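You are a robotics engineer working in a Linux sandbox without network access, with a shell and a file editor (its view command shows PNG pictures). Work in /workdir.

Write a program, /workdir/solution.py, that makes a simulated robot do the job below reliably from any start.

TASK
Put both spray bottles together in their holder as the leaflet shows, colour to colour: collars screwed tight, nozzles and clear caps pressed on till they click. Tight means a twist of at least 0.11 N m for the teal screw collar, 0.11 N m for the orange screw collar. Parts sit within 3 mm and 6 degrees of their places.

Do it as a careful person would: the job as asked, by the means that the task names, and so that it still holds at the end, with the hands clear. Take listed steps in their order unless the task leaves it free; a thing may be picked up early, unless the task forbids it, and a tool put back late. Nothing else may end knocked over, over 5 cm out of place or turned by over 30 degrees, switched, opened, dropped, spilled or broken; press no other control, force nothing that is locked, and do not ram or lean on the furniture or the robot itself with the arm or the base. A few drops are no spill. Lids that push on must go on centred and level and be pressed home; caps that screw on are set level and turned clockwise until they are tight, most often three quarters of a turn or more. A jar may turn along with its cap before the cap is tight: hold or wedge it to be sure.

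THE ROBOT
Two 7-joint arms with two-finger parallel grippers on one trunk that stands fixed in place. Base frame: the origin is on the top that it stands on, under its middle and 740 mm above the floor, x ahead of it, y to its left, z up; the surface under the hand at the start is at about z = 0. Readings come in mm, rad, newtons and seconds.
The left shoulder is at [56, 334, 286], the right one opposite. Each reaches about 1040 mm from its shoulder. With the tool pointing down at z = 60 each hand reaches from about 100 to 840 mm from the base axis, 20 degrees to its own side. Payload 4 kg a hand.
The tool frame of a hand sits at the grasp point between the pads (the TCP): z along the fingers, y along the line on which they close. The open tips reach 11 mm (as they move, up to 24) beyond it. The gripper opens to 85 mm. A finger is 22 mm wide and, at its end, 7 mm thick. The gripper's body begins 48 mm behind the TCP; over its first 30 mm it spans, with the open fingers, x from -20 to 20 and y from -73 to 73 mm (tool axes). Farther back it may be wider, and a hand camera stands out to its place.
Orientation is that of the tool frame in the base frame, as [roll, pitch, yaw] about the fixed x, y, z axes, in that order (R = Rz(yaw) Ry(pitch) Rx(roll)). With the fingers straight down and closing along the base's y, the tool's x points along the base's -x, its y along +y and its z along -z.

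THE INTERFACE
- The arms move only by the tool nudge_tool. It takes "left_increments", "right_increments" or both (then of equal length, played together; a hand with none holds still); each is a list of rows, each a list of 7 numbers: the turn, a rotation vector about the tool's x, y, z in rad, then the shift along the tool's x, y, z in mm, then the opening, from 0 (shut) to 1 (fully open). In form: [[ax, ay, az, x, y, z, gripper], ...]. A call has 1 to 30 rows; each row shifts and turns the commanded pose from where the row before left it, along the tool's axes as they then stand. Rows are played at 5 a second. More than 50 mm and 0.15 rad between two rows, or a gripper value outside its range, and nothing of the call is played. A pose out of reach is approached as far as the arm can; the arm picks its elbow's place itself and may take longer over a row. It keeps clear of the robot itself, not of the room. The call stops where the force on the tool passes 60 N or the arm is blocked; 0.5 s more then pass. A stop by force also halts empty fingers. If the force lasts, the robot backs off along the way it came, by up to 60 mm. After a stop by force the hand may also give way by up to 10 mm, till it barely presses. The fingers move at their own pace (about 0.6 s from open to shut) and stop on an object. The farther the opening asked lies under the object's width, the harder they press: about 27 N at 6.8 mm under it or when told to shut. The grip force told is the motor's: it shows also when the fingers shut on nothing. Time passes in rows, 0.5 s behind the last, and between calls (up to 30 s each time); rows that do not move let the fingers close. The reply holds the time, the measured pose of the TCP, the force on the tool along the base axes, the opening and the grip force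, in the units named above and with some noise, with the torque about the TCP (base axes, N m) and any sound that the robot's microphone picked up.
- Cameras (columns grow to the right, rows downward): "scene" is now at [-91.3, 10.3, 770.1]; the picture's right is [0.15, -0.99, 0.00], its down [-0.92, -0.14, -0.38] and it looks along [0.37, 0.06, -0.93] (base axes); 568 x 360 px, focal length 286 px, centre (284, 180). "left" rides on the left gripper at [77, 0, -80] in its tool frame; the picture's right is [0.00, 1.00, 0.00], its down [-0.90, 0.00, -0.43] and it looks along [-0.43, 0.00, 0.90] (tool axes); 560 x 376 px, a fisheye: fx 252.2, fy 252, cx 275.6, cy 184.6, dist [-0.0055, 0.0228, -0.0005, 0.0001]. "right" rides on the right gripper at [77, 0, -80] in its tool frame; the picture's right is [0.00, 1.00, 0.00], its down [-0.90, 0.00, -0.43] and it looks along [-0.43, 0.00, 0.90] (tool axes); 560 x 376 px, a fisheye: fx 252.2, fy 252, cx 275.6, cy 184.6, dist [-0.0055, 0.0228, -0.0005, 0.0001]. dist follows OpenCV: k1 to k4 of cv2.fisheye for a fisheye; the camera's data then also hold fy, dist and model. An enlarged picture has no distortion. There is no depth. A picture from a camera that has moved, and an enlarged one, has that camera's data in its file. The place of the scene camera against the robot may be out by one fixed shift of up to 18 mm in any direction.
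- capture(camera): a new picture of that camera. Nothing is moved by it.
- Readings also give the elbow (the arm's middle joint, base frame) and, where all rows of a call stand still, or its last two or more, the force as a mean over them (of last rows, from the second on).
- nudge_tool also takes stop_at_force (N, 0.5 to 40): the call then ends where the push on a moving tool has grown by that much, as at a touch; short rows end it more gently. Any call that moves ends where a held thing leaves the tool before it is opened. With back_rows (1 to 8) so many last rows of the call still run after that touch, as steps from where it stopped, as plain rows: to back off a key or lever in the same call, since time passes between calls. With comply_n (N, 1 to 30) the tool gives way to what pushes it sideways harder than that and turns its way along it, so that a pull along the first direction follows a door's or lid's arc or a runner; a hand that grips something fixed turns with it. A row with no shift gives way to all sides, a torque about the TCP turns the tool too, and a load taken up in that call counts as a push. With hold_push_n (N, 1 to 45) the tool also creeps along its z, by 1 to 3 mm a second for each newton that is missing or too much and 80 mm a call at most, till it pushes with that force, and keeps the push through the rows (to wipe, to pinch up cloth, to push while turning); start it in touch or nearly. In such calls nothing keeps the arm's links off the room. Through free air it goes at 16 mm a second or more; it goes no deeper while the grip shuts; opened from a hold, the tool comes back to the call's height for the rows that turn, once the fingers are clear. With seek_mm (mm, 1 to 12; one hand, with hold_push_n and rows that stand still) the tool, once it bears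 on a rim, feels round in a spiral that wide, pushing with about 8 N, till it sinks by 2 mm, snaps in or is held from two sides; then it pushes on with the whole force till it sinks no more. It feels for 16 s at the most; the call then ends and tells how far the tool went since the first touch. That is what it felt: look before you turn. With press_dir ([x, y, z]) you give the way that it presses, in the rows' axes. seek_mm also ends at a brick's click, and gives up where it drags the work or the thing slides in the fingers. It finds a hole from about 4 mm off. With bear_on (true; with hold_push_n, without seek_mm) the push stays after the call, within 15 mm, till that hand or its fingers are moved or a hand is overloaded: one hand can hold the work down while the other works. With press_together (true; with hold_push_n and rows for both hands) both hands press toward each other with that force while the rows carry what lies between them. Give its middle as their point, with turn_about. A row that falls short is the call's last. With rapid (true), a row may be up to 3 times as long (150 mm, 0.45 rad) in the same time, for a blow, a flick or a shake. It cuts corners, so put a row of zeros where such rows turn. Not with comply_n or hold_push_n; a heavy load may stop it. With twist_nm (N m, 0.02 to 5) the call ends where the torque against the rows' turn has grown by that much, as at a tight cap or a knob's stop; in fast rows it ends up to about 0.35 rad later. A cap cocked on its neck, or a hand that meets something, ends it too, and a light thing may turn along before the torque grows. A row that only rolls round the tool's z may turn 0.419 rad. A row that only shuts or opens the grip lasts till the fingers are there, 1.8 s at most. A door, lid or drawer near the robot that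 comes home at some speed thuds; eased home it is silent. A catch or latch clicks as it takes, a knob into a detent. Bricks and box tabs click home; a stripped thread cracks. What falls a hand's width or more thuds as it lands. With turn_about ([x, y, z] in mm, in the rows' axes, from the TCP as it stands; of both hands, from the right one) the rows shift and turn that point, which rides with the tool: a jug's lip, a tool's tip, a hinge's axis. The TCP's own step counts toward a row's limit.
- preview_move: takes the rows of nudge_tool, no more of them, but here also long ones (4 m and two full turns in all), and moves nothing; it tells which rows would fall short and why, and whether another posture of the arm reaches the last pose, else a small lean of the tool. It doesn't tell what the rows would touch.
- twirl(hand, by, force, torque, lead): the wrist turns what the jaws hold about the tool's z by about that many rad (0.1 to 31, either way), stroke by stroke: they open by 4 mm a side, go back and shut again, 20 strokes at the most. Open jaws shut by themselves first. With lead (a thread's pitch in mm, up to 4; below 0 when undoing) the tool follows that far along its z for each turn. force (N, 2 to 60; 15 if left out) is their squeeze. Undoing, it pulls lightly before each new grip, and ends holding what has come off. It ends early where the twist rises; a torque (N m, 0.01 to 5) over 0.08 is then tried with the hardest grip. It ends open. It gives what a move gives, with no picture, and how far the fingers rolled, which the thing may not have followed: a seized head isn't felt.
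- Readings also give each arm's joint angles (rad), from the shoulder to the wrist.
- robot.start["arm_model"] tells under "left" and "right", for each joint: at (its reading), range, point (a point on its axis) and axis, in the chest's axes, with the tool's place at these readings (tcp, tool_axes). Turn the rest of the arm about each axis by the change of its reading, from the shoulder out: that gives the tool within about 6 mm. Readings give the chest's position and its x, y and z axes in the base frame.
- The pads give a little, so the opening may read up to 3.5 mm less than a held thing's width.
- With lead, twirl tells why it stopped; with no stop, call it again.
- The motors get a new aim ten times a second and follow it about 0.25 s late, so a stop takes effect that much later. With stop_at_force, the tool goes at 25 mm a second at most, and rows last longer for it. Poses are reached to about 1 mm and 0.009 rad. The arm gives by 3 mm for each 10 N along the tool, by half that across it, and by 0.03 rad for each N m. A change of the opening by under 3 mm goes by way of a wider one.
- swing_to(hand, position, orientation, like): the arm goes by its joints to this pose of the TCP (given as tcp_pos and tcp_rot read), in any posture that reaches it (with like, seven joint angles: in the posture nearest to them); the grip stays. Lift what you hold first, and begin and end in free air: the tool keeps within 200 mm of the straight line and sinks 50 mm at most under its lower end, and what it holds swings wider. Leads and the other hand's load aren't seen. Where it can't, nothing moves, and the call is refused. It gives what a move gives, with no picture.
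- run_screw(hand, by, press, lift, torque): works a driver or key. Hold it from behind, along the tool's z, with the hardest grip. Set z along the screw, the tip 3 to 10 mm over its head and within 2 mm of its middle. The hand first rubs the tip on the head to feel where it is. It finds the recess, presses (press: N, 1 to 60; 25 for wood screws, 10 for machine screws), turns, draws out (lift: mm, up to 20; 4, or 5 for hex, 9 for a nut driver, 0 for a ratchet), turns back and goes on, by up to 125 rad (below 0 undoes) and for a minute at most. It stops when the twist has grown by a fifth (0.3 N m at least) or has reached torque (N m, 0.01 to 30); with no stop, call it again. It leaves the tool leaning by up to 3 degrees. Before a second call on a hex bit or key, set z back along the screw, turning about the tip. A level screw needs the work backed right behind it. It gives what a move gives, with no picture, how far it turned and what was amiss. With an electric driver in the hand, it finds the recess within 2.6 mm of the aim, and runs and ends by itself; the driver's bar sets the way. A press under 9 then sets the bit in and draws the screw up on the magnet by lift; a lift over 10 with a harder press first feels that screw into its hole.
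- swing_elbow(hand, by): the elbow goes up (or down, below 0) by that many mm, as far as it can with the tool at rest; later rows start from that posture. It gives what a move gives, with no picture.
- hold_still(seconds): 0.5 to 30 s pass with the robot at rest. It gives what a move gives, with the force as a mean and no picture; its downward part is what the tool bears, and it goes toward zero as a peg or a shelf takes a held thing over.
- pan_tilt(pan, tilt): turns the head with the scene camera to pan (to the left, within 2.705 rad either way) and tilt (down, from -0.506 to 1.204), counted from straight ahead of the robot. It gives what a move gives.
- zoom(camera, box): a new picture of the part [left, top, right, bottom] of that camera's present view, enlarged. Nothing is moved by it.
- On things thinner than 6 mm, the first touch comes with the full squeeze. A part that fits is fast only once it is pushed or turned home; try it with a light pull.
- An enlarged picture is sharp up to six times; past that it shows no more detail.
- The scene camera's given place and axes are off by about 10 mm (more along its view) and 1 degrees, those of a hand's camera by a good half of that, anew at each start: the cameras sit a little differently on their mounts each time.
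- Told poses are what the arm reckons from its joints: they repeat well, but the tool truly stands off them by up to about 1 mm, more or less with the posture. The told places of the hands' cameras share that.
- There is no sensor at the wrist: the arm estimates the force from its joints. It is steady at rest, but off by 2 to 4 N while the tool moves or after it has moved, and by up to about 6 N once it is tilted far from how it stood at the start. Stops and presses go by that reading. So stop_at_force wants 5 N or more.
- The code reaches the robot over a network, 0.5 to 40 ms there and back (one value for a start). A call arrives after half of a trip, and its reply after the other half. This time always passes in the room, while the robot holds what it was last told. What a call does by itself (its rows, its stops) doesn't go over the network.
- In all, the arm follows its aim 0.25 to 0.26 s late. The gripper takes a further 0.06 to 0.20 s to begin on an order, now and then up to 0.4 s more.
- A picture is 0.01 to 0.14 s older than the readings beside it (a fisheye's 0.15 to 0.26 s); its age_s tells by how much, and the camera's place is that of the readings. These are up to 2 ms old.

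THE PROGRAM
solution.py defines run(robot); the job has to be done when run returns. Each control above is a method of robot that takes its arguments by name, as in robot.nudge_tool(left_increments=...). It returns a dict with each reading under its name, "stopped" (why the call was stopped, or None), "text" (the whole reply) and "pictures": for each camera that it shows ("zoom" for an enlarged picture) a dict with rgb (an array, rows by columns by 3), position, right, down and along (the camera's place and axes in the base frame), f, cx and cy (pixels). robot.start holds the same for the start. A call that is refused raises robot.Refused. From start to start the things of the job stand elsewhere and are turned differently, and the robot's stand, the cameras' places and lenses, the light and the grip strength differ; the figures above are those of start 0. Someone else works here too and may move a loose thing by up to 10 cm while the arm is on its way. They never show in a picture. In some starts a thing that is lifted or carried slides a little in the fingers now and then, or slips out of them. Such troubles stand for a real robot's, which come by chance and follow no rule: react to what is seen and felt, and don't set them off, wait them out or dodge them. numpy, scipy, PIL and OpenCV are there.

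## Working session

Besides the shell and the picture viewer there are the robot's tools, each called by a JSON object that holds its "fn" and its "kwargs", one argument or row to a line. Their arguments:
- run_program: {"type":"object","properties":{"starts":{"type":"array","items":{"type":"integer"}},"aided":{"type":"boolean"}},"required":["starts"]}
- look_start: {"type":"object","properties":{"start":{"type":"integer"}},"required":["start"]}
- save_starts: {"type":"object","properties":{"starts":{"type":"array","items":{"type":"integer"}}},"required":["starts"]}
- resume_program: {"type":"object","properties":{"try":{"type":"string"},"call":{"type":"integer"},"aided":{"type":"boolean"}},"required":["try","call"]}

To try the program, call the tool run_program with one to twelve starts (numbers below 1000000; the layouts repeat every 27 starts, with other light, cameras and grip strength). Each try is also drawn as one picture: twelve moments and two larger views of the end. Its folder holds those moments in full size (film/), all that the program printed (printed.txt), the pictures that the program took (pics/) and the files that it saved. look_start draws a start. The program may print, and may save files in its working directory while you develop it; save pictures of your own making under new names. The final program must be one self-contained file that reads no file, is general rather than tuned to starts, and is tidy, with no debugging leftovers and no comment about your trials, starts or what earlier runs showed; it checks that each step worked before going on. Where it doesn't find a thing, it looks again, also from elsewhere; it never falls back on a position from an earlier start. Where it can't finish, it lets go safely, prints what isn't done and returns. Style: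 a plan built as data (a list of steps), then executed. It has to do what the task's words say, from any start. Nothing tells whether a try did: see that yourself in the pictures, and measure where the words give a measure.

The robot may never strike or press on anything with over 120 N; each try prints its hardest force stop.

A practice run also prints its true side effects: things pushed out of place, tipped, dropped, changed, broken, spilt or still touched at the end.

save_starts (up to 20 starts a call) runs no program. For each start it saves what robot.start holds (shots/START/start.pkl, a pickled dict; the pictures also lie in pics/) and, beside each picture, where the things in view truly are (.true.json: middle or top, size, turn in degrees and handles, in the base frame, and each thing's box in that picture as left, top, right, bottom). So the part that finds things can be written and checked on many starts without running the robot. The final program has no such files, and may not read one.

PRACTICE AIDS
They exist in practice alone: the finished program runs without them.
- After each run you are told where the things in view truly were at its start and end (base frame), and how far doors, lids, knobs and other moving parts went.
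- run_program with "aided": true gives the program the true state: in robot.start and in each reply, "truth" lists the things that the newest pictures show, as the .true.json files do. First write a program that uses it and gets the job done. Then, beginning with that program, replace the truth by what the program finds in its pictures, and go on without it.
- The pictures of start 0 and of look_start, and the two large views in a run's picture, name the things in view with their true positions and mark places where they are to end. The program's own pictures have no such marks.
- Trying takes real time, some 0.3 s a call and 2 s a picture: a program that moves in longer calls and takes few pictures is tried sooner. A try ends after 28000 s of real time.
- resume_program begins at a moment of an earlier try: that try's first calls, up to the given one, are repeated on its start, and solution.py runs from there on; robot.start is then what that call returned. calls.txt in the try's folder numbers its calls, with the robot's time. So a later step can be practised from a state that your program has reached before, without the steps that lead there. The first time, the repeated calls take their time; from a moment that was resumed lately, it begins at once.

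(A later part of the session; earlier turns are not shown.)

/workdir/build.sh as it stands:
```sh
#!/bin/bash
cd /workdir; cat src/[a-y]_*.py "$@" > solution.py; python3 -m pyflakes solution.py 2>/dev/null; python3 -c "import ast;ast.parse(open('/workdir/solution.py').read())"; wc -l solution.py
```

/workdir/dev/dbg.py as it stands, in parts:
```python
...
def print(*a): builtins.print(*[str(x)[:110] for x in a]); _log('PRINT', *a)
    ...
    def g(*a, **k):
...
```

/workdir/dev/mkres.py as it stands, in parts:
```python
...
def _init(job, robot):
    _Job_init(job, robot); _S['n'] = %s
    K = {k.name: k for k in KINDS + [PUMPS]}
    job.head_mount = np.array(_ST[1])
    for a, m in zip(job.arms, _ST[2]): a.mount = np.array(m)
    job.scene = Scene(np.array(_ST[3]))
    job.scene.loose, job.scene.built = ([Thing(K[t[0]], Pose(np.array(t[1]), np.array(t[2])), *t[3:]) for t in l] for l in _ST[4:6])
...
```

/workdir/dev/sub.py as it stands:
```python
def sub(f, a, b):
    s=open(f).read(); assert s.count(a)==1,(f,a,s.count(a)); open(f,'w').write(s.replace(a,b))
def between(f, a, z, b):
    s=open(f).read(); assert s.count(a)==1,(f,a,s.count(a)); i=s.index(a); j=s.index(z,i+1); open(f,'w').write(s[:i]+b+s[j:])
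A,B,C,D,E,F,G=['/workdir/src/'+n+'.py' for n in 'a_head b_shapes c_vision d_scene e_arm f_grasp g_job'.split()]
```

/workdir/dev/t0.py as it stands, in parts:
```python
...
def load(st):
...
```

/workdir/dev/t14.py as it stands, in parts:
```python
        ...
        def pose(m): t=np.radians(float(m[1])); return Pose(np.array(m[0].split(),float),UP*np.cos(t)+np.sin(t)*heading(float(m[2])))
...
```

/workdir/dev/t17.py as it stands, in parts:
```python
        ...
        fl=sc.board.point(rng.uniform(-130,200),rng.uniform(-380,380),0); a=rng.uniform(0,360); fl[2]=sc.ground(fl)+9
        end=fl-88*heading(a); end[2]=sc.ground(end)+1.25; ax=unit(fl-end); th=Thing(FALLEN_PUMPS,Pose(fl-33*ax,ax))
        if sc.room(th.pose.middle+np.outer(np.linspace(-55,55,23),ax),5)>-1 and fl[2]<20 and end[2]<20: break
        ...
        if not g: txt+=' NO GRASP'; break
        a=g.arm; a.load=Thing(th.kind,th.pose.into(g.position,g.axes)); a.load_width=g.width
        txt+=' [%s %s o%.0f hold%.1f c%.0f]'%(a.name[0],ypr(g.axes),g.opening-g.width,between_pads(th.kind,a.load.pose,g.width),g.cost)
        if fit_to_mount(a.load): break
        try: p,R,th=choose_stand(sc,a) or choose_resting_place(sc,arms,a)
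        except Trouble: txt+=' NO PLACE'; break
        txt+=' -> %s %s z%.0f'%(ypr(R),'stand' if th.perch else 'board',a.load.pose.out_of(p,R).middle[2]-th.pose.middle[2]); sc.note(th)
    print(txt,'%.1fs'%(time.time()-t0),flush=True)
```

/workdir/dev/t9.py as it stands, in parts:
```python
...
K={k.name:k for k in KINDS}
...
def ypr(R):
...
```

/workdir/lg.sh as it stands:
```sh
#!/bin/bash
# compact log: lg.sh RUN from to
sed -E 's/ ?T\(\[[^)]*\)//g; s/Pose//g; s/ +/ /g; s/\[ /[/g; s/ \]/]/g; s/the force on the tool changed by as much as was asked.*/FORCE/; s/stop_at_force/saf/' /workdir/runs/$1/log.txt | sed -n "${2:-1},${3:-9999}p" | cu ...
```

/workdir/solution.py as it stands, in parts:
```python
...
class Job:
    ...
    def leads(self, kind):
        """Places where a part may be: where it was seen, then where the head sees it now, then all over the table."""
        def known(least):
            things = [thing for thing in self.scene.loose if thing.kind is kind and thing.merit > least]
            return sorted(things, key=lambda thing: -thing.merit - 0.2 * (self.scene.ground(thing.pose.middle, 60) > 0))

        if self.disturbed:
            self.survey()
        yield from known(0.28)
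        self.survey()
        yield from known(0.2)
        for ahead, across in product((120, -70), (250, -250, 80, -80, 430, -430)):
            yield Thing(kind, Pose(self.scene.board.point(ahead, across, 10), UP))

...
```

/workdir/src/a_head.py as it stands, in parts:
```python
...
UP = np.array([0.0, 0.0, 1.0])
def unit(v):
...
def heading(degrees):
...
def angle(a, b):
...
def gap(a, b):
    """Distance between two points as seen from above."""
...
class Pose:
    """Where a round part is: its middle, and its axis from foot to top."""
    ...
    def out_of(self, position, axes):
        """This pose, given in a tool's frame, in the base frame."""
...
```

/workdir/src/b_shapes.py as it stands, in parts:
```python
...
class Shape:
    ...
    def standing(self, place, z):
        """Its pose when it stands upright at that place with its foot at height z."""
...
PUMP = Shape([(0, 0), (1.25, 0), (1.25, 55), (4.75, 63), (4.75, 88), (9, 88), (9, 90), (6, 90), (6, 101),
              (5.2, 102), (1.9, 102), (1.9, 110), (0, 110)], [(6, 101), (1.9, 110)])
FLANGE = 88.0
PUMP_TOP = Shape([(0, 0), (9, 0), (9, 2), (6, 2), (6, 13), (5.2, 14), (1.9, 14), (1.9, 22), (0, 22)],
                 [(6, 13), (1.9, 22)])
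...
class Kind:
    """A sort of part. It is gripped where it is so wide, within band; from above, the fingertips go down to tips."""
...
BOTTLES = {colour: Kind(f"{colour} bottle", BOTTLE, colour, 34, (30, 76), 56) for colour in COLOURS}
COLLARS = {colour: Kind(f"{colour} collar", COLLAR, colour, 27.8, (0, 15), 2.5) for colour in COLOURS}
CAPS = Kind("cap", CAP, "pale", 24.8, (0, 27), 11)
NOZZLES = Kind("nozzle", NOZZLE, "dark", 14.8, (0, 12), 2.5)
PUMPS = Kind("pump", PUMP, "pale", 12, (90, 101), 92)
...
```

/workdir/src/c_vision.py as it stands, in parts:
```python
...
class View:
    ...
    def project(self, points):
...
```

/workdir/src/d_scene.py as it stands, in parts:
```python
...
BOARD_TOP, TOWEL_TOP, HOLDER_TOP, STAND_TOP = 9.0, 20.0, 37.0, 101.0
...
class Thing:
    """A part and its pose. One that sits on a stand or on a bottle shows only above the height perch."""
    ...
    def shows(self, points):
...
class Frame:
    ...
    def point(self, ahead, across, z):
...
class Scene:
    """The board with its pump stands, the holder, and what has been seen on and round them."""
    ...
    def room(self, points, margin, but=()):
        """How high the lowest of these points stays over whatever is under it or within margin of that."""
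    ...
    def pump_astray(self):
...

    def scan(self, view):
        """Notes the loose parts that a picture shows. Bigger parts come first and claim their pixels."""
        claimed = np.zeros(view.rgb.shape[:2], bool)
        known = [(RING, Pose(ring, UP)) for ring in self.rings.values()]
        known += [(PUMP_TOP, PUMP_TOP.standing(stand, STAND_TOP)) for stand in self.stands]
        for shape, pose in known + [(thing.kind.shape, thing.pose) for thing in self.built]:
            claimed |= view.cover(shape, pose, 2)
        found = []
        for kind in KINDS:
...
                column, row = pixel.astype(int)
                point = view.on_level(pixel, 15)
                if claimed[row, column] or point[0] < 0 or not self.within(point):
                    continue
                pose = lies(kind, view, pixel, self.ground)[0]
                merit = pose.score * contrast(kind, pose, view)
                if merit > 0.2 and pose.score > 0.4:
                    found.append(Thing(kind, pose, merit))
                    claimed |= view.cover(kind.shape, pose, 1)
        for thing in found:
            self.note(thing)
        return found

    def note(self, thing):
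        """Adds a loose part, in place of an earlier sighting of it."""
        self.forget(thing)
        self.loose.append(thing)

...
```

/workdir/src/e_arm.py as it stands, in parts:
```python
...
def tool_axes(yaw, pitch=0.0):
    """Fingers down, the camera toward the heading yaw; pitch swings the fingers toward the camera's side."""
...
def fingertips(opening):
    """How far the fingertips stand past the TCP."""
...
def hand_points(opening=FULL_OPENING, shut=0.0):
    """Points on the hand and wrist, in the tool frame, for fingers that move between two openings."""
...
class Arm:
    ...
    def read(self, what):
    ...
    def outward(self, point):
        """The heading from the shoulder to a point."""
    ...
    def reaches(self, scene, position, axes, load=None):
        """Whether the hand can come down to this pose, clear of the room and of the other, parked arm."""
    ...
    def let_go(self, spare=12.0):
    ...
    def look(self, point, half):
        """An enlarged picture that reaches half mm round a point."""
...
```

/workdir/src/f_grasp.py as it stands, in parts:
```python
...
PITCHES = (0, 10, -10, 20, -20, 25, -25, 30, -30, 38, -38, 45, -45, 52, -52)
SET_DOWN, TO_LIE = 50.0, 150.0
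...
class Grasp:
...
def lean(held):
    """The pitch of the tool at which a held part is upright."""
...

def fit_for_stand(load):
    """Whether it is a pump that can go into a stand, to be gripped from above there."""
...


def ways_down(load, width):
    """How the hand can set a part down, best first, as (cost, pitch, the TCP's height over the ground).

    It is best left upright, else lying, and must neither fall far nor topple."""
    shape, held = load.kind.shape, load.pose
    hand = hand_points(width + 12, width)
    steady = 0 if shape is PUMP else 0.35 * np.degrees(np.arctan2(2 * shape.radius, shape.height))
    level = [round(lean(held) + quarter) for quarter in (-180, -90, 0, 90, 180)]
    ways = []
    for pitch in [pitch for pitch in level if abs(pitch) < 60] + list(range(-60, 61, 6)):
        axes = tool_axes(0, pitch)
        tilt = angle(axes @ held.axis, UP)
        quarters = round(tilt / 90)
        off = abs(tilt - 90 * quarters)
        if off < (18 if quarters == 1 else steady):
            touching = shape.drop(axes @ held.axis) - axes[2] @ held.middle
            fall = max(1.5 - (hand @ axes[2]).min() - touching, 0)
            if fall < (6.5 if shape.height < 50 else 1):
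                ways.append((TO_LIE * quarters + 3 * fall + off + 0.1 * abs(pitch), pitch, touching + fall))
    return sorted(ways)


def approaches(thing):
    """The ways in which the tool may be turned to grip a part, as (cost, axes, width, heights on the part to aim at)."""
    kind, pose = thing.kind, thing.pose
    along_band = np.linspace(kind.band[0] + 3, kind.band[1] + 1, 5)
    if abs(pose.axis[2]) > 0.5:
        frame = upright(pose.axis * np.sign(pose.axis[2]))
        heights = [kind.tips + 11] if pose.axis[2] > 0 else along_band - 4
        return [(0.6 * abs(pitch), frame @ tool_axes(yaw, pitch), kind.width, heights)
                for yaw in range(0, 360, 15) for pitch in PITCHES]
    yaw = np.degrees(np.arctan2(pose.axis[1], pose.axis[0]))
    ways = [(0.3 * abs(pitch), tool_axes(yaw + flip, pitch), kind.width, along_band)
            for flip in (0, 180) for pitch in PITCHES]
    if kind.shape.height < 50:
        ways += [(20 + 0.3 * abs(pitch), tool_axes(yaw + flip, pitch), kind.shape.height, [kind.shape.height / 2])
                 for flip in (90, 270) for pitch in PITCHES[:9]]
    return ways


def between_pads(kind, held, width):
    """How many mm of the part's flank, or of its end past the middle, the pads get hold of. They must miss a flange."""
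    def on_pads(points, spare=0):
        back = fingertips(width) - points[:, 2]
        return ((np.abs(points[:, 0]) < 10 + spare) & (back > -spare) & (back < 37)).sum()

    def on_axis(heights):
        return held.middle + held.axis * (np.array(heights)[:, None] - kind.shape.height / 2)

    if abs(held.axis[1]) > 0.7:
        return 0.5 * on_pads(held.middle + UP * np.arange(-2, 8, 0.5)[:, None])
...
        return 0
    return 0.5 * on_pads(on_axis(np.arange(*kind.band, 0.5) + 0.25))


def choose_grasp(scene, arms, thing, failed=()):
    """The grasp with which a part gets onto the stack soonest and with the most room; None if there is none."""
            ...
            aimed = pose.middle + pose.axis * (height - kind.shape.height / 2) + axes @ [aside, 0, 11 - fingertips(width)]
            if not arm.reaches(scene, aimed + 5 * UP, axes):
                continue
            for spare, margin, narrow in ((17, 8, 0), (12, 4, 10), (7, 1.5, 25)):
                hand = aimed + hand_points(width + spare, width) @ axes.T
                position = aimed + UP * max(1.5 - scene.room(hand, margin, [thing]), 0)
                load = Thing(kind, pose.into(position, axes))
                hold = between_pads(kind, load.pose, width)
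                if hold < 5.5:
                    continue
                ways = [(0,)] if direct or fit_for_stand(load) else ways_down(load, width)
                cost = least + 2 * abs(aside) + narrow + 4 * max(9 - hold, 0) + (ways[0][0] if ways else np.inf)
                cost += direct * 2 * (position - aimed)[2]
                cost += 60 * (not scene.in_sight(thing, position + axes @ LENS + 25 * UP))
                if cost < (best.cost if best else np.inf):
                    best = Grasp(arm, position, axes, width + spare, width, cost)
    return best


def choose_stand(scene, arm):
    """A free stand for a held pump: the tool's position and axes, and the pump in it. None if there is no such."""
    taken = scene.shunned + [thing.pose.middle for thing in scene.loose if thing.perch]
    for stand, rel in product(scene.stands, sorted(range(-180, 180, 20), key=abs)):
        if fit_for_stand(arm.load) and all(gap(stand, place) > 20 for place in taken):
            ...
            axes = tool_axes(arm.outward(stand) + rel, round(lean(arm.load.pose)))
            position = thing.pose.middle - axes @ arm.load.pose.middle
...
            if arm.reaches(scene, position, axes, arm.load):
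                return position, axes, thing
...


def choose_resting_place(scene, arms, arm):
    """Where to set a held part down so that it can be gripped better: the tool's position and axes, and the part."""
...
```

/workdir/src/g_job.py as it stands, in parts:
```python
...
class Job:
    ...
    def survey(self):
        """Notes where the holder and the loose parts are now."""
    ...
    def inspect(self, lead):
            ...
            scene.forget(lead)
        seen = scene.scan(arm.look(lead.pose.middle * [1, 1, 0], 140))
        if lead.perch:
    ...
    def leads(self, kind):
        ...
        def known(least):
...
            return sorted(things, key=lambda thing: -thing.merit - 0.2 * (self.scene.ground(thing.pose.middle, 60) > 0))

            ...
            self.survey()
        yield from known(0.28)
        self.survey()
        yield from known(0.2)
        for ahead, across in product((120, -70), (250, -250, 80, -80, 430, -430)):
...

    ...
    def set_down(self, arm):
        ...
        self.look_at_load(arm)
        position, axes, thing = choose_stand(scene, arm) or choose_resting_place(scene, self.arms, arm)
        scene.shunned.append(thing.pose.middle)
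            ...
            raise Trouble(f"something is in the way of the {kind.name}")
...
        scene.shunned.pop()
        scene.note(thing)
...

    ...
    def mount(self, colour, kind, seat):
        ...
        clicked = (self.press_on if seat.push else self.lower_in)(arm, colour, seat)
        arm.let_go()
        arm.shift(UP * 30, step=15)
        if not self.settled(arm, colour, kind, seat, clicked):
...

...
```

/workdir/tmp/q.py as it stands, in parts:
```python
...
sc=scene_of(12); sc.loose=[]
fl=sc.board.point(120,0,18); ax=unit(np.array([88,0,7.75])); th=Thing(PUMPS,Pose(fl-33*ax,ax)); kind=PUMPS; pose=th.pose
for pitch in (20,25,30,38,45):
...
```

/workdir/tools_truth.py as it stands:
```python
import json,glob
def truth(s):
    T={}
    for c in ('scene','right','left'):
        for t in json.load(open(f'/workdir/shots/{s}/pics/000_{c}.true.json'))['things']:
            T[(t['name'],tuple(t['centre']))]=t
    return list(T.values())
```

```bash
cd /workdir && pkill -f t17.py; python3 - <<'EOF'
exec(open('dev/sub.py').read())
sub(F,"""    heights = kind.band[1] + np.arange(7, 0, -1) if kind is PUMPS else along_band
    ways = [(0.3 * abs(pitch), tool_axes(yaw + flip, pitch), kind.width, heights)
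""","""    ways = [(0.3 * abs(pitch), tool_axes(yaw + flip, pitch), kind.width, along_band)
""")
sub(B,'KINDS = [*BOTTLES.values(), *COLLARS.values(), PUMPS, CAPS, NOZZLES]','FALLEN_PUMPS = Kind("pump", PUMP, "pale", 9.5, (63, 82))\nKINDS = [*BOTTLES.values(), *COLLARS.values(), FALLEN_PUMPS, CAPS, NOZZLES]')
sub(D,"if kind is not PUMPS or self.pump_astray() else []","if kind is not FALLEN_PUMPS or self.pump_astray() else []")
sub(D,"sum(thing.kind is PUMPS and thing.perch > 0 for thing in self.loose + self.built)","sum(thing.kind is PUMPS for thing in self.loose + self.built)")
sub(F,"return load.kind is PUMPS and angle(load.pose.axis, -UP) < 63","return load.kind.shape is PUMP and angle(load.pose.axis, -UP) < 61")
sub(F,"""    if kind is PUMPS and on_pads(on_axis([FLANGE + 2]) + np.outer(range(-7, 8), np.cross(held.axis, [0, 1, 0])), 1.5):
        return 0
""","""    if kind is FALLEN_PUMPS and on_pads(on_axis([FLANGE]) + np.outer(range(-8, 9), np.cross(held.axis, [0, 1, 0])), 3):
        return 0
""")
sub(F,"(back > -spare / 2)","(back > -spare)")
sub(F,"""            position = thing.pose.middle - axes @ arm.load.pose.middle
            if arm.reaches""","""            position = thing.pose.middle - axes @ arm.load.pose.middle
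            position[2] += max(1.5 - scene.room(position + hand_points(30, arm.load_width) @ axes.T, 12), 0)
            if arm.reaches""")
sub(G,"things = [thing for thing in self.scene.loose if thing.kind is kind and thing.merit > least]","things = [thing for thing in self.scene.loose if thing.kind.name == kind.name and thing.merit > least]")
sub(G,"yield Thing(kind, Pose(self.scene.board.point(ahead, across, 10), UP))","yield Thing(FALLEN_PUMPS if kind is PUMPS else kind, Pose(self.scene.board.point(ahead, across, 10), UP))")
sub(G,"""        arm.let_go()
        scene.shunned.pop()""","""        arm.let_go(20 if thing.perch else 12)
        scene.shunned.pop()""")
sub('dev/t17.py',"th=Thing(PUMPS,Pose(fl-33*ax,ax))","th=Thing(FALLEN_PUMPS,Pose(fl-33*ax,ax))")
s=open('dev/t17.py').read().replace("Thing(PUMPS,th.pose.into","Thing(th.kind,th.pose.into").replace("between_pads(PUMPS","between_pads(th.kind").replace("txt+=' -> %s %s'%(ypr(R),'stand' if th.perch else 'board')","txt+=' -> %s %s z%.0f'%(ypr(R),'stand' if th.perch else 'board',a.load.pose.out_of(p,R).middle[2]-th.pose.middle[2])"); open('dev/t17.py','w').write(s)
s=open('dev/mkres.py').read(); print('KINDS + [PUMPS]' in s)
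EOF
grep -n "PUMPS" src/*.py | cut -c1-170
(timeout 200 python3 dev/t17.py 1 16 > tmp/a.txt 2>&1 &); timeout 200 python3 dev/t17.py 2 16; sleep 5; cat tmp/a.txt
```

```text
True
src/b_shapes.py:101:PUMPS = Kind("pump", PUMP, "pale", 12, (90, 101), 92)
src/b_shapes.py:102:FALLEN_PUMPS = Kind("pump", PUMP, "pale", 9.5, (63, 82))
src/b_shapes.py:103:KINDS = [*BOTTLES.values(), *COLLARS.values(), FALLEN_PUMPS, CAPS, NOZZLES]
src/d_scene.py:43:        self.loose = [Thing(PUMPS, PUMP.standing(stand, STAND_TOP - FLANGE), 1, STAND_TOP) for stand in self.stands]
src/d_scene.py:111:        return sum(thing.kind is PUMPS for thing in self.loose + self.built) < len(self.stands)
src/d_scene.py:122:            for pixel in spots(view, kind)[:12] if kind is not FALLEN_PUMPS or self.pump_astray() else []:
src/f_grasp.py:83:    if kind is FALLEN_PUMPS and on_pads(on_axis([FLANGE]) + np.outer(range(-8, 9), np.cross(held.axis, [0, 1, 0])), 3):
src/f_grasp.py:127:            thing = Thing(PUMPS, PUMP.standing(stand, STAND_TOP - FLANGE), 2.0, STAND_TOP)
src/g_job.py:204:            yield Thing(FALLEN_PUMPS if kind is PUMPS else kind, Pose(self.scene.board.point(ahead, across, 10), UP))
src/g_job.py:533:        Step(f"put a pump into the {c} bottle", Job.mount, c, (PUMPS, IN_NECK)),
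22 (-111,-171 h237 t91) [r y57 p-10 o7 hold18.5 c234] -> y46 p-11 board z-0 [r y46 p30 o17 hold10.0 c71] -> y-58 p-60 stand z39 [l y-15 p-0 o17 hold9.0 c6] 4.8s
8 (9,101 h348 t85) NO GRASP 1.9s
23 (0,-237 h125 t85) [r y125 p-25 o17 hold10.0 c67] -> y-38 p60 stand z38 [r y15 p0 o17 hold9.0 c7] 0.7s
15 (164,209 h115 t85) [l y-65 p38 o17 hold11.0 c71] -> y269 p43 board z-0 [l y269 p30 o17 hold10.0 c70] -> y-46 p30 board z0 [l y-46 p30 o17 hold10.0 c69] -> y-46 p30 board z0 [l y-46 p30 o17 hold10.0 c69] -> y-46 p30 board z0 12.1s
24 (-95,-226 h318 t85) NO GRASP 0.3s
14 (150,109 h146 t85) [r y-34 p25 o17 hold10.0 c74] -> y94 p-60 stand z38 [r y30 p0 o17 hold9.0 c6] 1.0s
16 (65,275 h158 t85) NO GRASP 0.6s
13 (98,-122 h188 t85) [r y8 p25 o17 hold6.5 c85] -> y-55 p-60 stand z41 [r y0 p0 o17 hold9.0 c6] 0.7s
1 (-96,-350 h253 t91) NO GRASP 0.4s
15 (191,69 h276 t85) NO GRASP 0.2s
21 (-65,-249 h65 t79) [r y65 p-20 o17 hold9.5 c60] -> y89 p59 stand z37 [l y0 p0 o17 hold9.0 c5] 0.1s
21 (-92,-364 h300 t85) NO GRASP 0.2s
10 (188,-207 h248 t85) NO GRASP 0.2s
26 (-116,-154 h334 t85) [r y-26 p-25 o17 hold10.0 c66] -> y-38 p60 stand z38 [r y15 p0 o17 hold9.0 c7] 0.6s
6 (-125,-154 h4 t85) [r y4 p-25 o17 hold10.0 c65] -> y-79 p-30 board z-0 [l y-79 p-30 o17 hold10.0 c68] -> y-85 p60 stand z39 [r y30 p0 o17 hold9.0 c6] 2.4s
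16 (-93,-336 h353 t85) [r y-7 p-25 o17 hold10.0 c64] -> y-24 p60 stand z38 [r y30 p0 o17 hold9.0 c8] 0.2s
12 (183,-270 h342 t85) [r y-18 p-0 o17 hold13.0 c209] -> y39 p-5 board z-0 [l y219 p30 o17 hold6.5 c91] -> y-45 p30 board z-0 [l y-45 p30 o17 hold10.0 c70] -> y-45 p30 board z-0 [l y-45 p30 o17 hold10.0 c70] -> y-45 p30 board z-0 12.6s
6 (9,249 h147 t85) NO GRASP 1.0s
17 (-120,192 h194 t91) [l y14 p-25 o17 hold10.5 c214] -> y-71 p-26 board z-0 [l y-71 p38 o17 hold9.5 c72] -> y45 p-52 stand z39 [r y30 p0 o17 hold9.0 c8] 4.0s
22 (130,-149 h163 t85) [r y-17 p25 o17 hold10.0 c68] -> y-58 p-60 stand z38 [l y-15 p-0 o17 hold9.0 c6] 0.8s
26 (3,-225 h94 t85) [r y94 p-25 o17 hold13.5 c66] -> y64 p60 stand z34 [l y0 p0 o17 hold9.0 c6] 0.4s
0 (187,170 h195 t79) [r y15 p25 o17 hold9.5 c74] -> y-30 p-54 stand z33 [r y30 p0 o17 hold9.0 c7] 0.3s
24 (72,317 h14 t85) [l y14 p-38 o17 hold11.0 c68] -> y89 p-43 board z-0 [l y269 p30 o17 hold10.0 c70] -> y-78 p-60 stand z39 [l y-15 p-0 o17 hold9.0 c6] 3.7s
19 (151,70 h94 t85) [l y-86 p25 o7 hold10.0 c94] -> y-69 p30 board z-0 [r y111 p-30 o17 hold10.0 c67] -> y-10 p-30 board z0 [r y-10 p-30 o17 hold10.0 c66] -> y-10 p-30 board z0 [r y-10 p-30 o17 hold10.0 c66] -> y-10 p-30 board z0 6.5s
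9 (-81,242 h246 t91) NO GRASP 0.5s
```

```bash
cd /workdir && pkill -f t17.py; python3 - <<'EOF'
exec(open('dev/sub.py').read())
between(F,'def fit_for_stand(load):','def ways_down(','')
between(F,'def choose_stand(scene, arm):','def choose_resting_place(','''def choose_stand(scene, arm, load):
    """A free stand for a held pump: the tool's position and axes, and the pump in it. None if there is no such."""
    if load.kind.shape is not PUMP or abs(lean(load.pose)) > 68:
        return None
    taken = scene.shunned + [thing.pose.middle for thing in scene.loose if thing.perch]
    for stand, rel in product(scene.stands, sorted(range(-180, 180, 20), key=abs)):
        thing = Thing(PUMPS, PUMP.standing(stand, STAND_TOP - FLANGE), 2.0, STAND_TOP)
        axes = tool_axes(arm.outward(stand) + rel, round(lean(load.pose)))
        position = thing.pose.middle - axes @ load.pose.middle
        short = max(1.5 - scene.room(position + hand_points(30, load.kind.width) @ axes.T, 10), 0)
        if all(gap(stand, place) > 20 for place in taken) and short < 42 and arm.reaches(scene, position, axes, load):
            return position + UP * short, axes, thing
    return None


''')
sub(F,"if direct or fit_for_stand(load) else","if direct or choose_stand(scene, arm, load) else")
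sub(G,"choose_stand(scene, arm) or","choose_stand(scene, arm, arm.load) or")
sub('dev/t17.py',"choose_stand(sc,a)","choose_stand(sc,a,a.load)")
sub('dev/mkres.py',"K = {k.name: k for k in KINDS + [PUMPS]}","K = {k.name: k for k in KINDS + [PUMPS]}")
EOF
(timeout 200 python3 dev/t17.py 1 16 > tmp/a.txt 2>&1 &); timeout 200 python3 dev/t17.py 2 16; sleep 5; cat tmp/a.txt
```

```text
22 (-111,-171 h237 t91) [r y57 p-10 o7 hold18.5 c234] -> y46 p-11 board z-0 [r y46 p25 o17 hold10.5 c69] -> y-58 p-65 stand z38 [l y-15 p-0 o17 hold9.0 c6] 3.1s
8 (9,101 h348 t85) NO GRASP 1.7s
23 (0,-237 h125 t85) [r y125 p-20 o17 hold11.0 c65] -> y-38 p65 stand z37 [r y15 p0 o17 hold9.0 c7] 0.5s
15 (164,209 h115 t85) [l y-65 p0 o17 hold13.0 c210] -> y-46 p5 board z-0 [r y-46 p25 o17 hold10.5 c70] -> y-44 p-65 stand z38 [r y15 p0 o17 hold9.0 c5] 10.9s
24 (-95,-226 h318 t85) NO GRASP 0.4s
14 (150,109 h146 t85) [l y-34 p20 o17 hold11.0 c65] -> y58 p-65 stand z37 [r y30 p0 o17 hold9.0 c6] 0.3s
16 (65,275 h158 t85) NO GRASP 0.6s
13 (98,-122 h188 t85) [r y8 p20 o17 hold11.0 c65] -> y-55 p-65 stand z37 [r y0 p0 o17 hold9.0 c6] 0.3s
1 (-96,-350 h253 t91) NO GRASP 0.4s
15 (191,69 h276 t85) NO GRASP 0.2s
21 (-65,-249 h65 t79) [r y65 p-20 o17 hold9.5 c60] -> y89 p59 stand z37 [l y0 p0 o17 hold9.0 c5] 0.1s
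21 (-92,-364 h300 t85) NO GRASP 0.2s
10 (188,-207 h248 t85) NO GRASP 0.2s
26 (-116,-154 h334 t85) [r y-26 p-20 o17 hold11.0 c65] -> y-38 p65 stand z37 [r y15 p0 o17 hold9.0 c7] 0.6s
6 (-125,-154 h4 t85) [r y4 p-20 o17 hold11.0 c216] -> y101 p-25 board z-0 [l y101 p-25 o17 hold15.0 c70] -> y-85 p65 stand z34 [r y30 p0 o17 hold9.0 c6] 6.2s
16 (-93,-336 h353 t85) [r y-7 p-25 o17 hold10.0 c64] -> y-24 p60 stand z38 [r y30 p0 o17 hold9.0 c8] 0.7s
12 (183,-270 h342 t85) [r y-18 p-0 o17 hold13.0 c209] -> y84 p-5 board z-0 [r y84 p-25 o17 hold10.5 c69] -> y-46 p65 stand z38 [r y15 p0 o17 hold9.0 c6] 6.3s
6 (9,249 h147 t85) NO GRASP 0.9s
17 (-120,192 h194 t91) [l y14 p-25 o17 hold10.5 c214] -> y-71 p-26 board z-0 [l y-71 p25 o17 hold10.5 c68] -> y65 p-65 stand z38 [r y30 p0 o17 hold9.0 c8] 2.5s
22 (130,-149 h163 t85) [r y-17 p20 o17 hold11.0 c66] -> y-58 p-65 stand z37 [l y-15 p-0 o17 hold9.0 c6] 0.4s
26 (3,-225 h94 t85) [r y94 p-25 o17 hold13.5 c66] -> y64 p60 stand z34 [l y0 p0 o17 hold9.0 c6] 0.4s
0 (187,170 h195 t79) [r y15 p25 o17 hold9.5 c74] -> y90 p-54 stand z33 [r y30 p0 o17 hold9.0 c7] 0.4s
24 (72,317 h14 t85) [l y14 p-38 o17 hold11.0 c222] -> y89 p-43 board z-0 [l y269 p25 o17 hold10.5 c68] -> y-78 p-65 stand z38 [l y-15 p-0 o17 hold9.0 c6] 3.7s
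19 (151,70 h94 t85) [r y94 p-20 o12 hold11.5 c87] -> y-46 p65 stand z33 [r y15 p0 o17 hold9.0 c6] 4.3s
9 (-81,242 h246 t91) NO GRASP 0.5s
20 (-103,269 h310 t85) [l y-50 p-20 o17 hold11.0 c212] -> y86 p-25 board z-0 [r y86 p-25 o17 hold10.5 c68] -> y-55 p65 stand z38 [r y0 p0 o17 hold9.0 c6] 5.0s
22 (25,-171 h3 t85) [r y3 p-20 o12 hold10.5 c73] -> y-46 p65 stand z37 [r y15 p0 o17 hold9.0 c6] 1.2s
```

```bash
cd /workdir && echo "PLAN = PLAN[:2]" > tmp/two.py && python3 dev/mkres.py 032_start38 290 tmp/two.py && python3 -m pyflakes solution.py 2>&1 | head
```

```text
1655 solution.py
python3.13: No module named pyflakes
```

{"fn": "resume_program", "kwargs": {
  "try": "032_start38",
  "call": 290,
  "aided": true
}}

```text
start 38: the program ran to its end; ended at 697 s after 152 calls; force stops 0; side effects: none; picture: runs/033_start38/film.png
truly, at the start (base frame, mm): teal spray bottle middle [252.0, -282.0, 17.0], turned 2.0 degrees; pump with dip tube middle [365.0, -105.0, 68.0], turned -90.0 degrees; orange spray bottle middle [423.0, 341.0, 58.0], turned 76.0 degrees; pump with dip tube middle [365.0, 395.0, 68.0], turned -90.0 degrees; teal screw collar middle [428.0, 179.0, 20.0], turned -28.0 degrees; black spray nozzle middle [462.0, 87.0, 16.0], turned -10.0 degrees; clear dust cap middle [306.0, -131.0, 24.0], turned 69.0 degrees; orange screw collar middle [441.0, -28.0, 20.0], turned -103.0 degrees; black spray nozzle middle [188.0, 299.0, 7.0], turned 24.0 degrees; clear dust cap middle [197.0, 384.0, 15.0], turned -117.0 degrees; bottle holder middle [290.0, 145.0, 23.0], turned -90.0 degrees; spray project board middle [365.0, 145.0, 51.0], turned -90.0 degrees; spray bottle leaflet middle [650.0, 100.0, 133.0], turned -94.0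 degrees
truly, at the end (base frame, mm): teal spray bottle middle [290.0, 190.0, 64.0], turned 42.0 degrees; pump with dip tube middle [290.0, 190.0, 80.0], turned -3.0 degrees; orange spray bottle middle [290.0, 100.0, 64.0], turned 82.0 degrees; pump with dip tube middle [211.0, 236.0, 11.0], turned 117.0 degrees; teal screw collar middle [428.0, 179.0, 20.0], turned -28.0 degrees; black spray nozzle middle [462.0, 87.0, 16.0], turned -10.0 degrees; clear dust cap middle [306.0, -131.0, 24.0], turned 69.0 degrees; orange screw collar middle [441.0, -28.0, 20.0], turned -103.0 degrees; black spray nozzle middle [188.0, 299.0, 7.0], turned 24.0 degrees; clear dust cap middle [197.0, 384.0, 15.0], turned -117.0 degrees; teal tea towel middle [306.0, 657.0, 9.0], its own corners [[204.0, 779.0, 1.0], [216.0, 535.0, 1.0], [396.0, 532.0, 2.0], [406.0, 777.0, 1.0]], 53% lying open
put a pump into the orange bottle: there is no room to grip the pump
put a pump into the orange bottle: there is no room to grip the pump
put a pump into the orange bottle: there is no room to grip the pump
put a pump into the orange bottle: there is no room to grip the pump
put a pump into the orange bottle: there is no room to grip the pump
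put a pump into the orange bottle: there is no room to grip the pump
put a pump into the orange bottle: there is no room to grip the pump
put a pump into the orange bottle: there is no room to grip the pump
Not done: put a pump into the orange bottle; centre the pump on the orange bottle
```

```bash
cd /workdir; ./lg.sh 033_start38 1 8 400; cat > tmp/q.py <<'EOF'
src=open('dev/t9.py').read().split("if __name__")[0]; exec(src)
st=pickle.load(open('runs/032_start38/state_290.pkl','rb')); K={k.name:k for k in KINDS+[PUMPS]}
sc=Scene(st[3]); sc.loose,sc.built=([Thing(K[t[0]],Pose(t[1],t[2]),*t[3:]) for t in l] for l in st[4:6])
ax=unit(heading(27)*np.sin(np.radians(80))+UP*np.cos(np.radians(80))); th=Thing(FALLEN_PUMPS,Pose(np.array([210.5,235.5,11.6]),ax)); kind=th.kind; pose=th.pose
print([(t.kind.name,t.pose.middle.round()) for t in sc.loose])
for cost,axes,width,heights in approaches(th):
    aimed = pose.middle + pose.axis * (75 - 55) + axes @ [0, 0, 11 - fingertips(width)]
    print(ypr(axes),[a.reaches(sc,aimed+5*UP,axes) for a in arms],[round(sc.room(aimed + hand_points(width+s, width) @ axes.T, m, [th]),1) for s,m in ((17,8),(12,4),(7,1.5))])
EOF
python3 tmp/q.py
```

```text
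 0.0 #290 === STEP find the holder and the parts real 509
 443.8 #291 NEWPOS pump with dip tube [211. 236. 11.] 79 117.0
 443.8 #291 NEWPOS teal screw collar [428. 179. 20.] 0 -28.0
 443.8 #291 NEWPOS black spray nozzle [462. 87. 16.] 0 -10.0
 443.8 #291 NEWPOS clear dust cap [306. -131. 24.] 0 69.0
 443.8 #291 NEWPOS orange screw collar [441. -28. 20.] 0 -103.0
 443.8 #291 NEWPOS black spray nozzle [188. 299. 7.] 0 24.0
 443.8 #291 NEWPOS clear dust cap [197. 384. 15.] 0 -117.0
[('nozzle', array([  29., -436.,    7.])), ('cap', array([199., 385.,  15.])), ('nozzle', array([461.,  85.,  15.])), ('teal collar', array([428., 177.,  20.])), ('nozzle', array([164., -99.,   7.])), ('nozzle', array([76., 53.,  7.])), ('nozzle', array([ 174., -201.,    8.])), ('nozzle', array([415.,  85.,  16.])), ('nozzle', array([141., 121.,   8.])), ('nozzle', array([262.,  46.,  44.])), ('nozzle', array([248., 303.,  16.])), ('nozzle', array([397., 536.,   7.])), ('nozzle', array([189., 326.,   7.])), ('nozzle', array([298., 583.,   7.])), ('nozzle', array([325., 544.,   7.])), ('nozzle', array([187., 297.,   6.])), ('nozzle', array([346., 536.,   9.])), ('orange collar', array([441., -29.,  21.])), ('cap', array([ 305., -130.,   24.])), ('nozzle', array([ 207., -282.,    7.]))]
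y27 p0 [False, False] [np.float64(-58.6), np.float64(-58.6), np.float64(-58.6)]
y27 p10 [False, False] [np.float64(-34.7), np.float64(-34.7), np.float64(-12.8)]
y27 p-10 [False, False] [np.float64(-63.0), np.float64(-63.0), np.float64(-63.0)]
y27 p20 [False, False] [np.float64(-28.5), np.float64(-10.5), np.float64(-10.5)]
y27 p-20 [True, False] [np.float64(-69.1), np.float64(-69.1), np.float64(-69.1)]
y27 p25 [False, False] [np.float64(-27.2), np.float64(-9.2), np.float64(-9.2)]
y27 p-25 [True, False] [np.float64(-72.8), np.float64(-67.2), np.float64(-67.2)]
y27 p30 [False, False] [np.float64(-26.0), np.float64(-9.0), np.float64(-9.0)]
y27 p-30 [True, False] [np.float64(-70.1), np.float64(-70.1), np.float64(-70.1)]
y27 p38 [False, False] [np.float64(-23.8), np.float64(-9.4), np.float64(-9.4)]
y27 p-38 [True, False] [np.float64(-75.7), np.float64(-67.5), np.float64(-67.5)]
y27 p45 [False, False] [np.float64(-21.9), np.float64(-9.5), np.float64(-9.5)]
y27 p-45 [True, False] [np.float64(-71.8), np.float64(-71.8), np.float64(-71.8)]
y27 p52 [False, False] [np.float64(-20.0), np.float64(-10.7), np.float64(-9.4)]
y27 p-52 [True, False] [np.float64(-76.8), np.float64(-66.3), np.float64(-66.3)]
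y207 p0 [False, False] [np.float64(-58.6), np.float64(-58.6), np.float64(-58.6)]
y207 p10 [False, False] [np.float64(-63.0), np.float64(-63.0), np.float64(-63.0)]
y207 p-10 [False, False] [np.float64(-34.7), np.float64(-34.7), np.float64(-12.8)]
y207 p20 [False, False] [np.float64(-69.1), np.float64(-69.1), np.float64(-69.1)]
y207 p-20 [False, False] [np.float64(-28.5), np.float64(-10.5), np.float64(-10.5)]
y207 p25 [False, False] [np.float64(-72.8), np.float64(-67.2), np.float64(-67.2)]
y207 p-25 [False, False] [np.float64(-27.2), np.float64(-9.2), np.float64(-9.2)]
y207 p30 [False, False] [np.float64(-70.1), np.float64(-70.1), np.float64(-70.1)]
y207 p-30 [False, False] [np.float64(-26.0), np.float64(-9.0), np.float64(-9.0)]
y207 p38 [False, False] [np.float64(-75.7), np.float64(-67.5), np.float64(-67.5)]
y207 p-38 [False, False] [np.float64(-23.8), np.float64(-9.4), np.float64(-9.4)]
y207 p45 [False, False] [np.float64(-71.8), np.float64(-71.8), np.float64(-71.8)]
y207 p-45 [False, False] [np.float64(-21.9), np.float64(-9.5), np.float64(-9.5)]
y207 p52 [False, False] [np.float64(-76.8), np.float64(-66.3), np.float64(-66.3)]
y207 p-52 [False, False] [np.float64(-20.0), np.float64(-10.7), np.float64(-10.4)]
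```

```bash
cd /workdir && python3 - <<'EOF'
exec(open('dev/sub.py').read())
sub(B,'Kind("pump", PUMP, "pale", 9.5, (63, 82))','Kind("pump", PUMP, "pale", 9.5, (3, 82))')
sub(F,"""    ways = [(0.3 * abs(pitch), tool_axes(yaw + flip, pitch), kind.width, along_band)
            for flip in (0, 180) for pitch in PITCHES]
""","""    heights = (72, 77, 82) if kind is FALLEN_PUMPS else along_band
    ways = [(0.3 * abs(pitch), tool_axes(yaw + flip, pitch), kind.width, heights)
            for flip in (0, 180) for pitch in PITCHES]
    if kind is FALLEN_PUMPS:  # its thin tube may be taken askew, since the closing fingers swing it straight
        ways += [(TO_LIE + abs(skew) + 0.3 * abs(pitch), tool_axes(yaw + flip + skew, pitch), TUBE, (42, 28, 14))
                 for flip, skew, pitch in product((0, 180), (0, 17, -17, 34, -34), PITCHES[:11])]
""")
sub(B,'FLANGE = 88.0\n','FLANGE, TUBE = 88.0, 2.5\n')
sub(F,"if hold < 5.5:","if hold < 5.5 or width == TUBE and spare < 3 + 25 * abs(load.pose.axis[1]):")
sub(F,"if direct or choose_stand(scene, arm, load) else","if direct or width > TUBE and choose_stand(scene, arm, load) else")
sub(D,'''    def note(self, thing):''','''    def scan_closely(self, view):
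        """Scans a picture taken from near by, and drops the doubtful sightings that it does not bear out."""
        self.loose = [thing for thing in self.loose
                      if thing.merit > 0.35 or not view.shows(view.project(thing.pose.middle), 40)]
        return self.scan(view)

    def note(self, thing):''')
sub(G,"seen = scene.scan(arm.look(lead","seen = scene.scan_closely(arm.look(lead")
sub(G,'''        yield from known(0.28)
        self.survey()
        yield from known(0.2)
''','''        yield from (thing for thing in known(0.28) if thing in self.scene.loose)
        self.survey()
        yield from (thing for thing in known(0.2) if thing in self.scene.loose)
''')
EOF
cat >> tmp/q.py <<'EOF'
sc.loose=[t for t in sc.loose if t.merit>0.35]
t0=time.time(); g=choose_grasp(sc,arms,th); print(g and (g.arm.name,g.position,ypr(g.axes),g.opening,g.cost),time.time()-t0)
EOF
python3 tmp/q.py | tail -1
(timeout 280 python3 dev/t17.py 1 16 > tmp/a.txt 2>&1 &); timeout 280 python3 dev/t17.py 2 16 | grep -v "^[0-9]* ([^)]*) \[[^]]*\] -> [^ ]* [^ ]* stand"; sleep 5; grep -v "^[0-9]* ([^)]*) \[[^]]*\] -> [^ ]* [^ ]* stand" tmp/a.txt
```

```text
('left', array([180.32, 220.12,  27.78]), 'y27 p-30', 19.5, np.float64(381.09874267166583)) 1.2374303340911865
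22 (-111,-171 h237 t91) [r y57 p-10 o7 hold19.0 c234] -> y46 p-11 board z-0 [r y46 p25 o17 hold18.5 c69] -> y-58 p-65 stand z32 [l y-15 p-0 o17 hold9.0 c6] 2.5s
8 (9,101 h348 t85) [l y-12 p0 o17 hold20.0 c358] -> y5 p-5 board z-0 [r y5 p-25 o17 hold18.5 c71] -> y-46 p65 stand z32 [r y15 p0 o17 hold9.0 c6] 7.9s
15 (164,209 h115 t85) [l y-65 p0 o17 hold20.0 c210] -> y-46 p5 board z-0 [r y-46 p25 o17 hold18.5 c70] -> y-44 p-65 stand z32 [r y15 p0 o17 hold9.0 c5] 5.6s
24 (-95,-226 h318 t85) [r y-8 p-38 o17 hold7.0 c414] -> y-88 p-44 board z-0 [r y58 p25 o17 hold18.5 c68] -> y-44 p-65 stand z32 [r y15 p0 o17 hold9.0 c5] 5.2s
16 (65,275 h158 t85) [l y-39 p0 o17 hold21.0 c377] -> y-58 p5 board z-0 [l y-41 p25 o17 hold18.5 c67] -> y65 p-65 stand z32 [r y30 p0 o17 hold9.0 c8] 3.8s
1 (-96,-350 h253 t91) NO GRASP 1.0s
15 (191,69 h276 t85) [l y-67 p20 o17 hold11.0 c385] -> y-46 p15 board z-0 [r y117 p25 o17 hold18.5 c69] -> y-74 p-65 stand z32 [l y-15 p-0 o17 hold9.0 c6] 4.3s
21 (-92,-364 h300 t85) [r y103 p-30 o17 hold7.5 c389] -> y50 p-25 board z-0 [l y247 p-25 o17 hold18.5 c69] -> y-82 p65 stand z32 [r y30 p0 o17 hold9.0 c6] 2.6s
10 (188,-207 h248 t85) [l y214 p-10 o17 hold20.5 c412] -> y76 p-16 board z-0 [l y-71 p45 o17 hold14.0 c81] -> y43 p-45 stand z36 [l y0 p0 o17 hold9.0 c5] 6.3s
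6 (-125,-154 h4 t85) [r y4 p-20 o17 hold16.0 c216] -> y-79 p-25 board z-0 [l y-79 p-25 o17 hold18.5 c67] -> y-85 p65 stand z32 [r y30 p0 o17 hold9.0 c6] 2.7s
12 (183,-270 h342 t85) [r y-18 p10 o17 hold19.0 c212] -> y84 p5 board z-0 [r y84 p-25 o17 hold18.5 c69] -> y-46 p65 stand z32 [r y15 p0 o17 hold9.0 c6] 3.5s
6 (9,249 h147 t85) [l y-67 p0 o17 hold18.5 c399] -> y-32 p6 board z-0 [r y2 p25 o17 hold18.5 c71] -> y-72 p-65 stand z32 [l y-15 p-0 o17 hold9.0 c5] 4.7s
17 (-120,192 h194 t91) [l y14 p-25 o17 hold14.5 c222] -> y-26 p-26 board z-0 [r y-26 p25 o17 hold17.5 c81] -> y-44 p-65 stand z36 [r y30 p0 o17 hold9.0 c8] 2.1s
24 (72,317 h14 t85) [l y14 p-38 o17 hold10.5 c230] -> y89 p-43 board z-0 [l y269 p25 o17 hold18.5 c68] -> y-78 p-65 stand z32 [l y-15 p-0 o17 hold9.0 c6] 2.4s
9 (-81,242 h246 t91) NO GRASP 1.3s
20 (-103,269 h310 t85) [l y-50 p-20 o17 hold12.5 c212] -> y86 p-25 board z-0 [r y86 p-25 o17 hold18.5 c68] -> y-55 p65 stand z32 [r y0 p0 o17 hold9.0 c6] 2.8s
22 (107,255 h101 t85) [l y-79 p-10 o12 hold15.5 c239] -> y-38 p-5 board z-0 [r y-38 p25 o17 hold18.5 c71] -> y-66 p-65 stand z32 [r y15 p0 o17 hold9.0 c6] 6.2s
12 (80,231 h347 t85) [l y-13 p0 o17 hold12.5 c357] -> y-45 p-5 board z-0 [r y135 p25 o17 hold18.5 c71] -> y-58 p-65 stand z32 [l y-15 p-0 o17 hold9.0 c6] 5.0s
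24 (29,299 h152 t85) [r y-28 p0 o17 hold20.0 c217] -> y47 p5 board z-0 [r y47 p25 o17 hold18.5 c68] -> y-74 p-65 stand z32 [l y-15 p-0 o17 hold9.0 c6] 2.0s
15 (-121,131 h331 t85) [l y-29 p-20 o17 hold16.0 c215] -> y269 p-25 board z-0 [r y89 p25 o17 hold18.5 c69] -> y-44 p-65 stand z32 [r y15 p0 o17 hold9.0 c5] 3.8s
```

```bash
cd /workdir && pkill -f t17.py; python3 dev/mkres.py 032_start38 290 tmp/two.py
```

```text
1665 solution.py
```

{"fn": "resume_program", "kwargs": {
  "try": "032_start38",
  "call": 290,
  "aided": true
}}

```text
start 38: the program ran to its end; ended at 640 s after 119 calls; force stops 0; side effects: none; picture: runs/034_start38/film.png
truly, at the start (base frame, mm): teal spray bottle middle [252.0, -282.0, 17.0], turned 2.0 degrees; pump with dip tube middle [365.0, -105.0, 68.0], turned -90.0 degrees; orange spray bottle middle [423.0, 341.0, 58.0], turned 76.0 degrees; pump with dip tube middle [365.0, 395.0, 68.0], turned -90.0 degrees; teal screw collar middle [428.0, 179.0, 20.0], turned -28.0 degrees; black spray nozzle middle [462.0, 87.0, 16.0], turned -10.0 degrees; clear dust cap middle [306.0, -131.0, 24.0], turned 69.0 degrees; orange screw collar middle [441.0, -28.0, 20.0], turned -103.0 degrees; black spray nozzle middle [188.0, 299.0, 7.0], turned 24.0 degrees; clear dust cap middle [197.0, 384.0, 15.0], turned -117.0 degrees; bottle holder middle [290.0, 145.0, 23.0], turned -90.0 degrees; spray project board middle [365.0, 145.0, 51.0], turned -90.0 degrees; spray bottle leaflet middle [650.0, 100.0, 133.0], turned -94.0 degrees
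truly, at the end (base frame, mm): teal spray bottle middle [290.0, 190.0, 64.0], turned 42.0 degrees; pump with dip tube middle [290.0, 190.0, 80.0], turned -3.0 degrees; orange spray bottle middle [291.0, 100.0, 64.0], turned 82.0 degrees; pump with dip tube middle [291.0, 100.0, 80.0], turned 15.0 degrees; teal screw collar middle [428.0, 179.0, 20.0], turned -28.0 degrees; black spray nozzle middle [462.0, 87.0, 16.0], turned -10.0 degrees; clear dust cap middle [306.0, -131.0, 24.0], turned 69.0 degrees; orange screw collar middle [441.0, -28.0, 20.0], turned -103.0 degrees; black spray nozzle middle [188.0, 299.0, 7.0], turned 24.0 degrees; clear dust cap middle [197.0, 384.0, 15.0], turned -117.0 degrees; teal tea towel middle [306.0, 657.0, 9.0], its own corners [[204.0, 779.0, 1.0], [216.0, 535.0, 1.0], [396.0, 532.0, 2.0], [406.0, 777.0, 1.0]], 53% lying open
Both spray bottles are put together.
```

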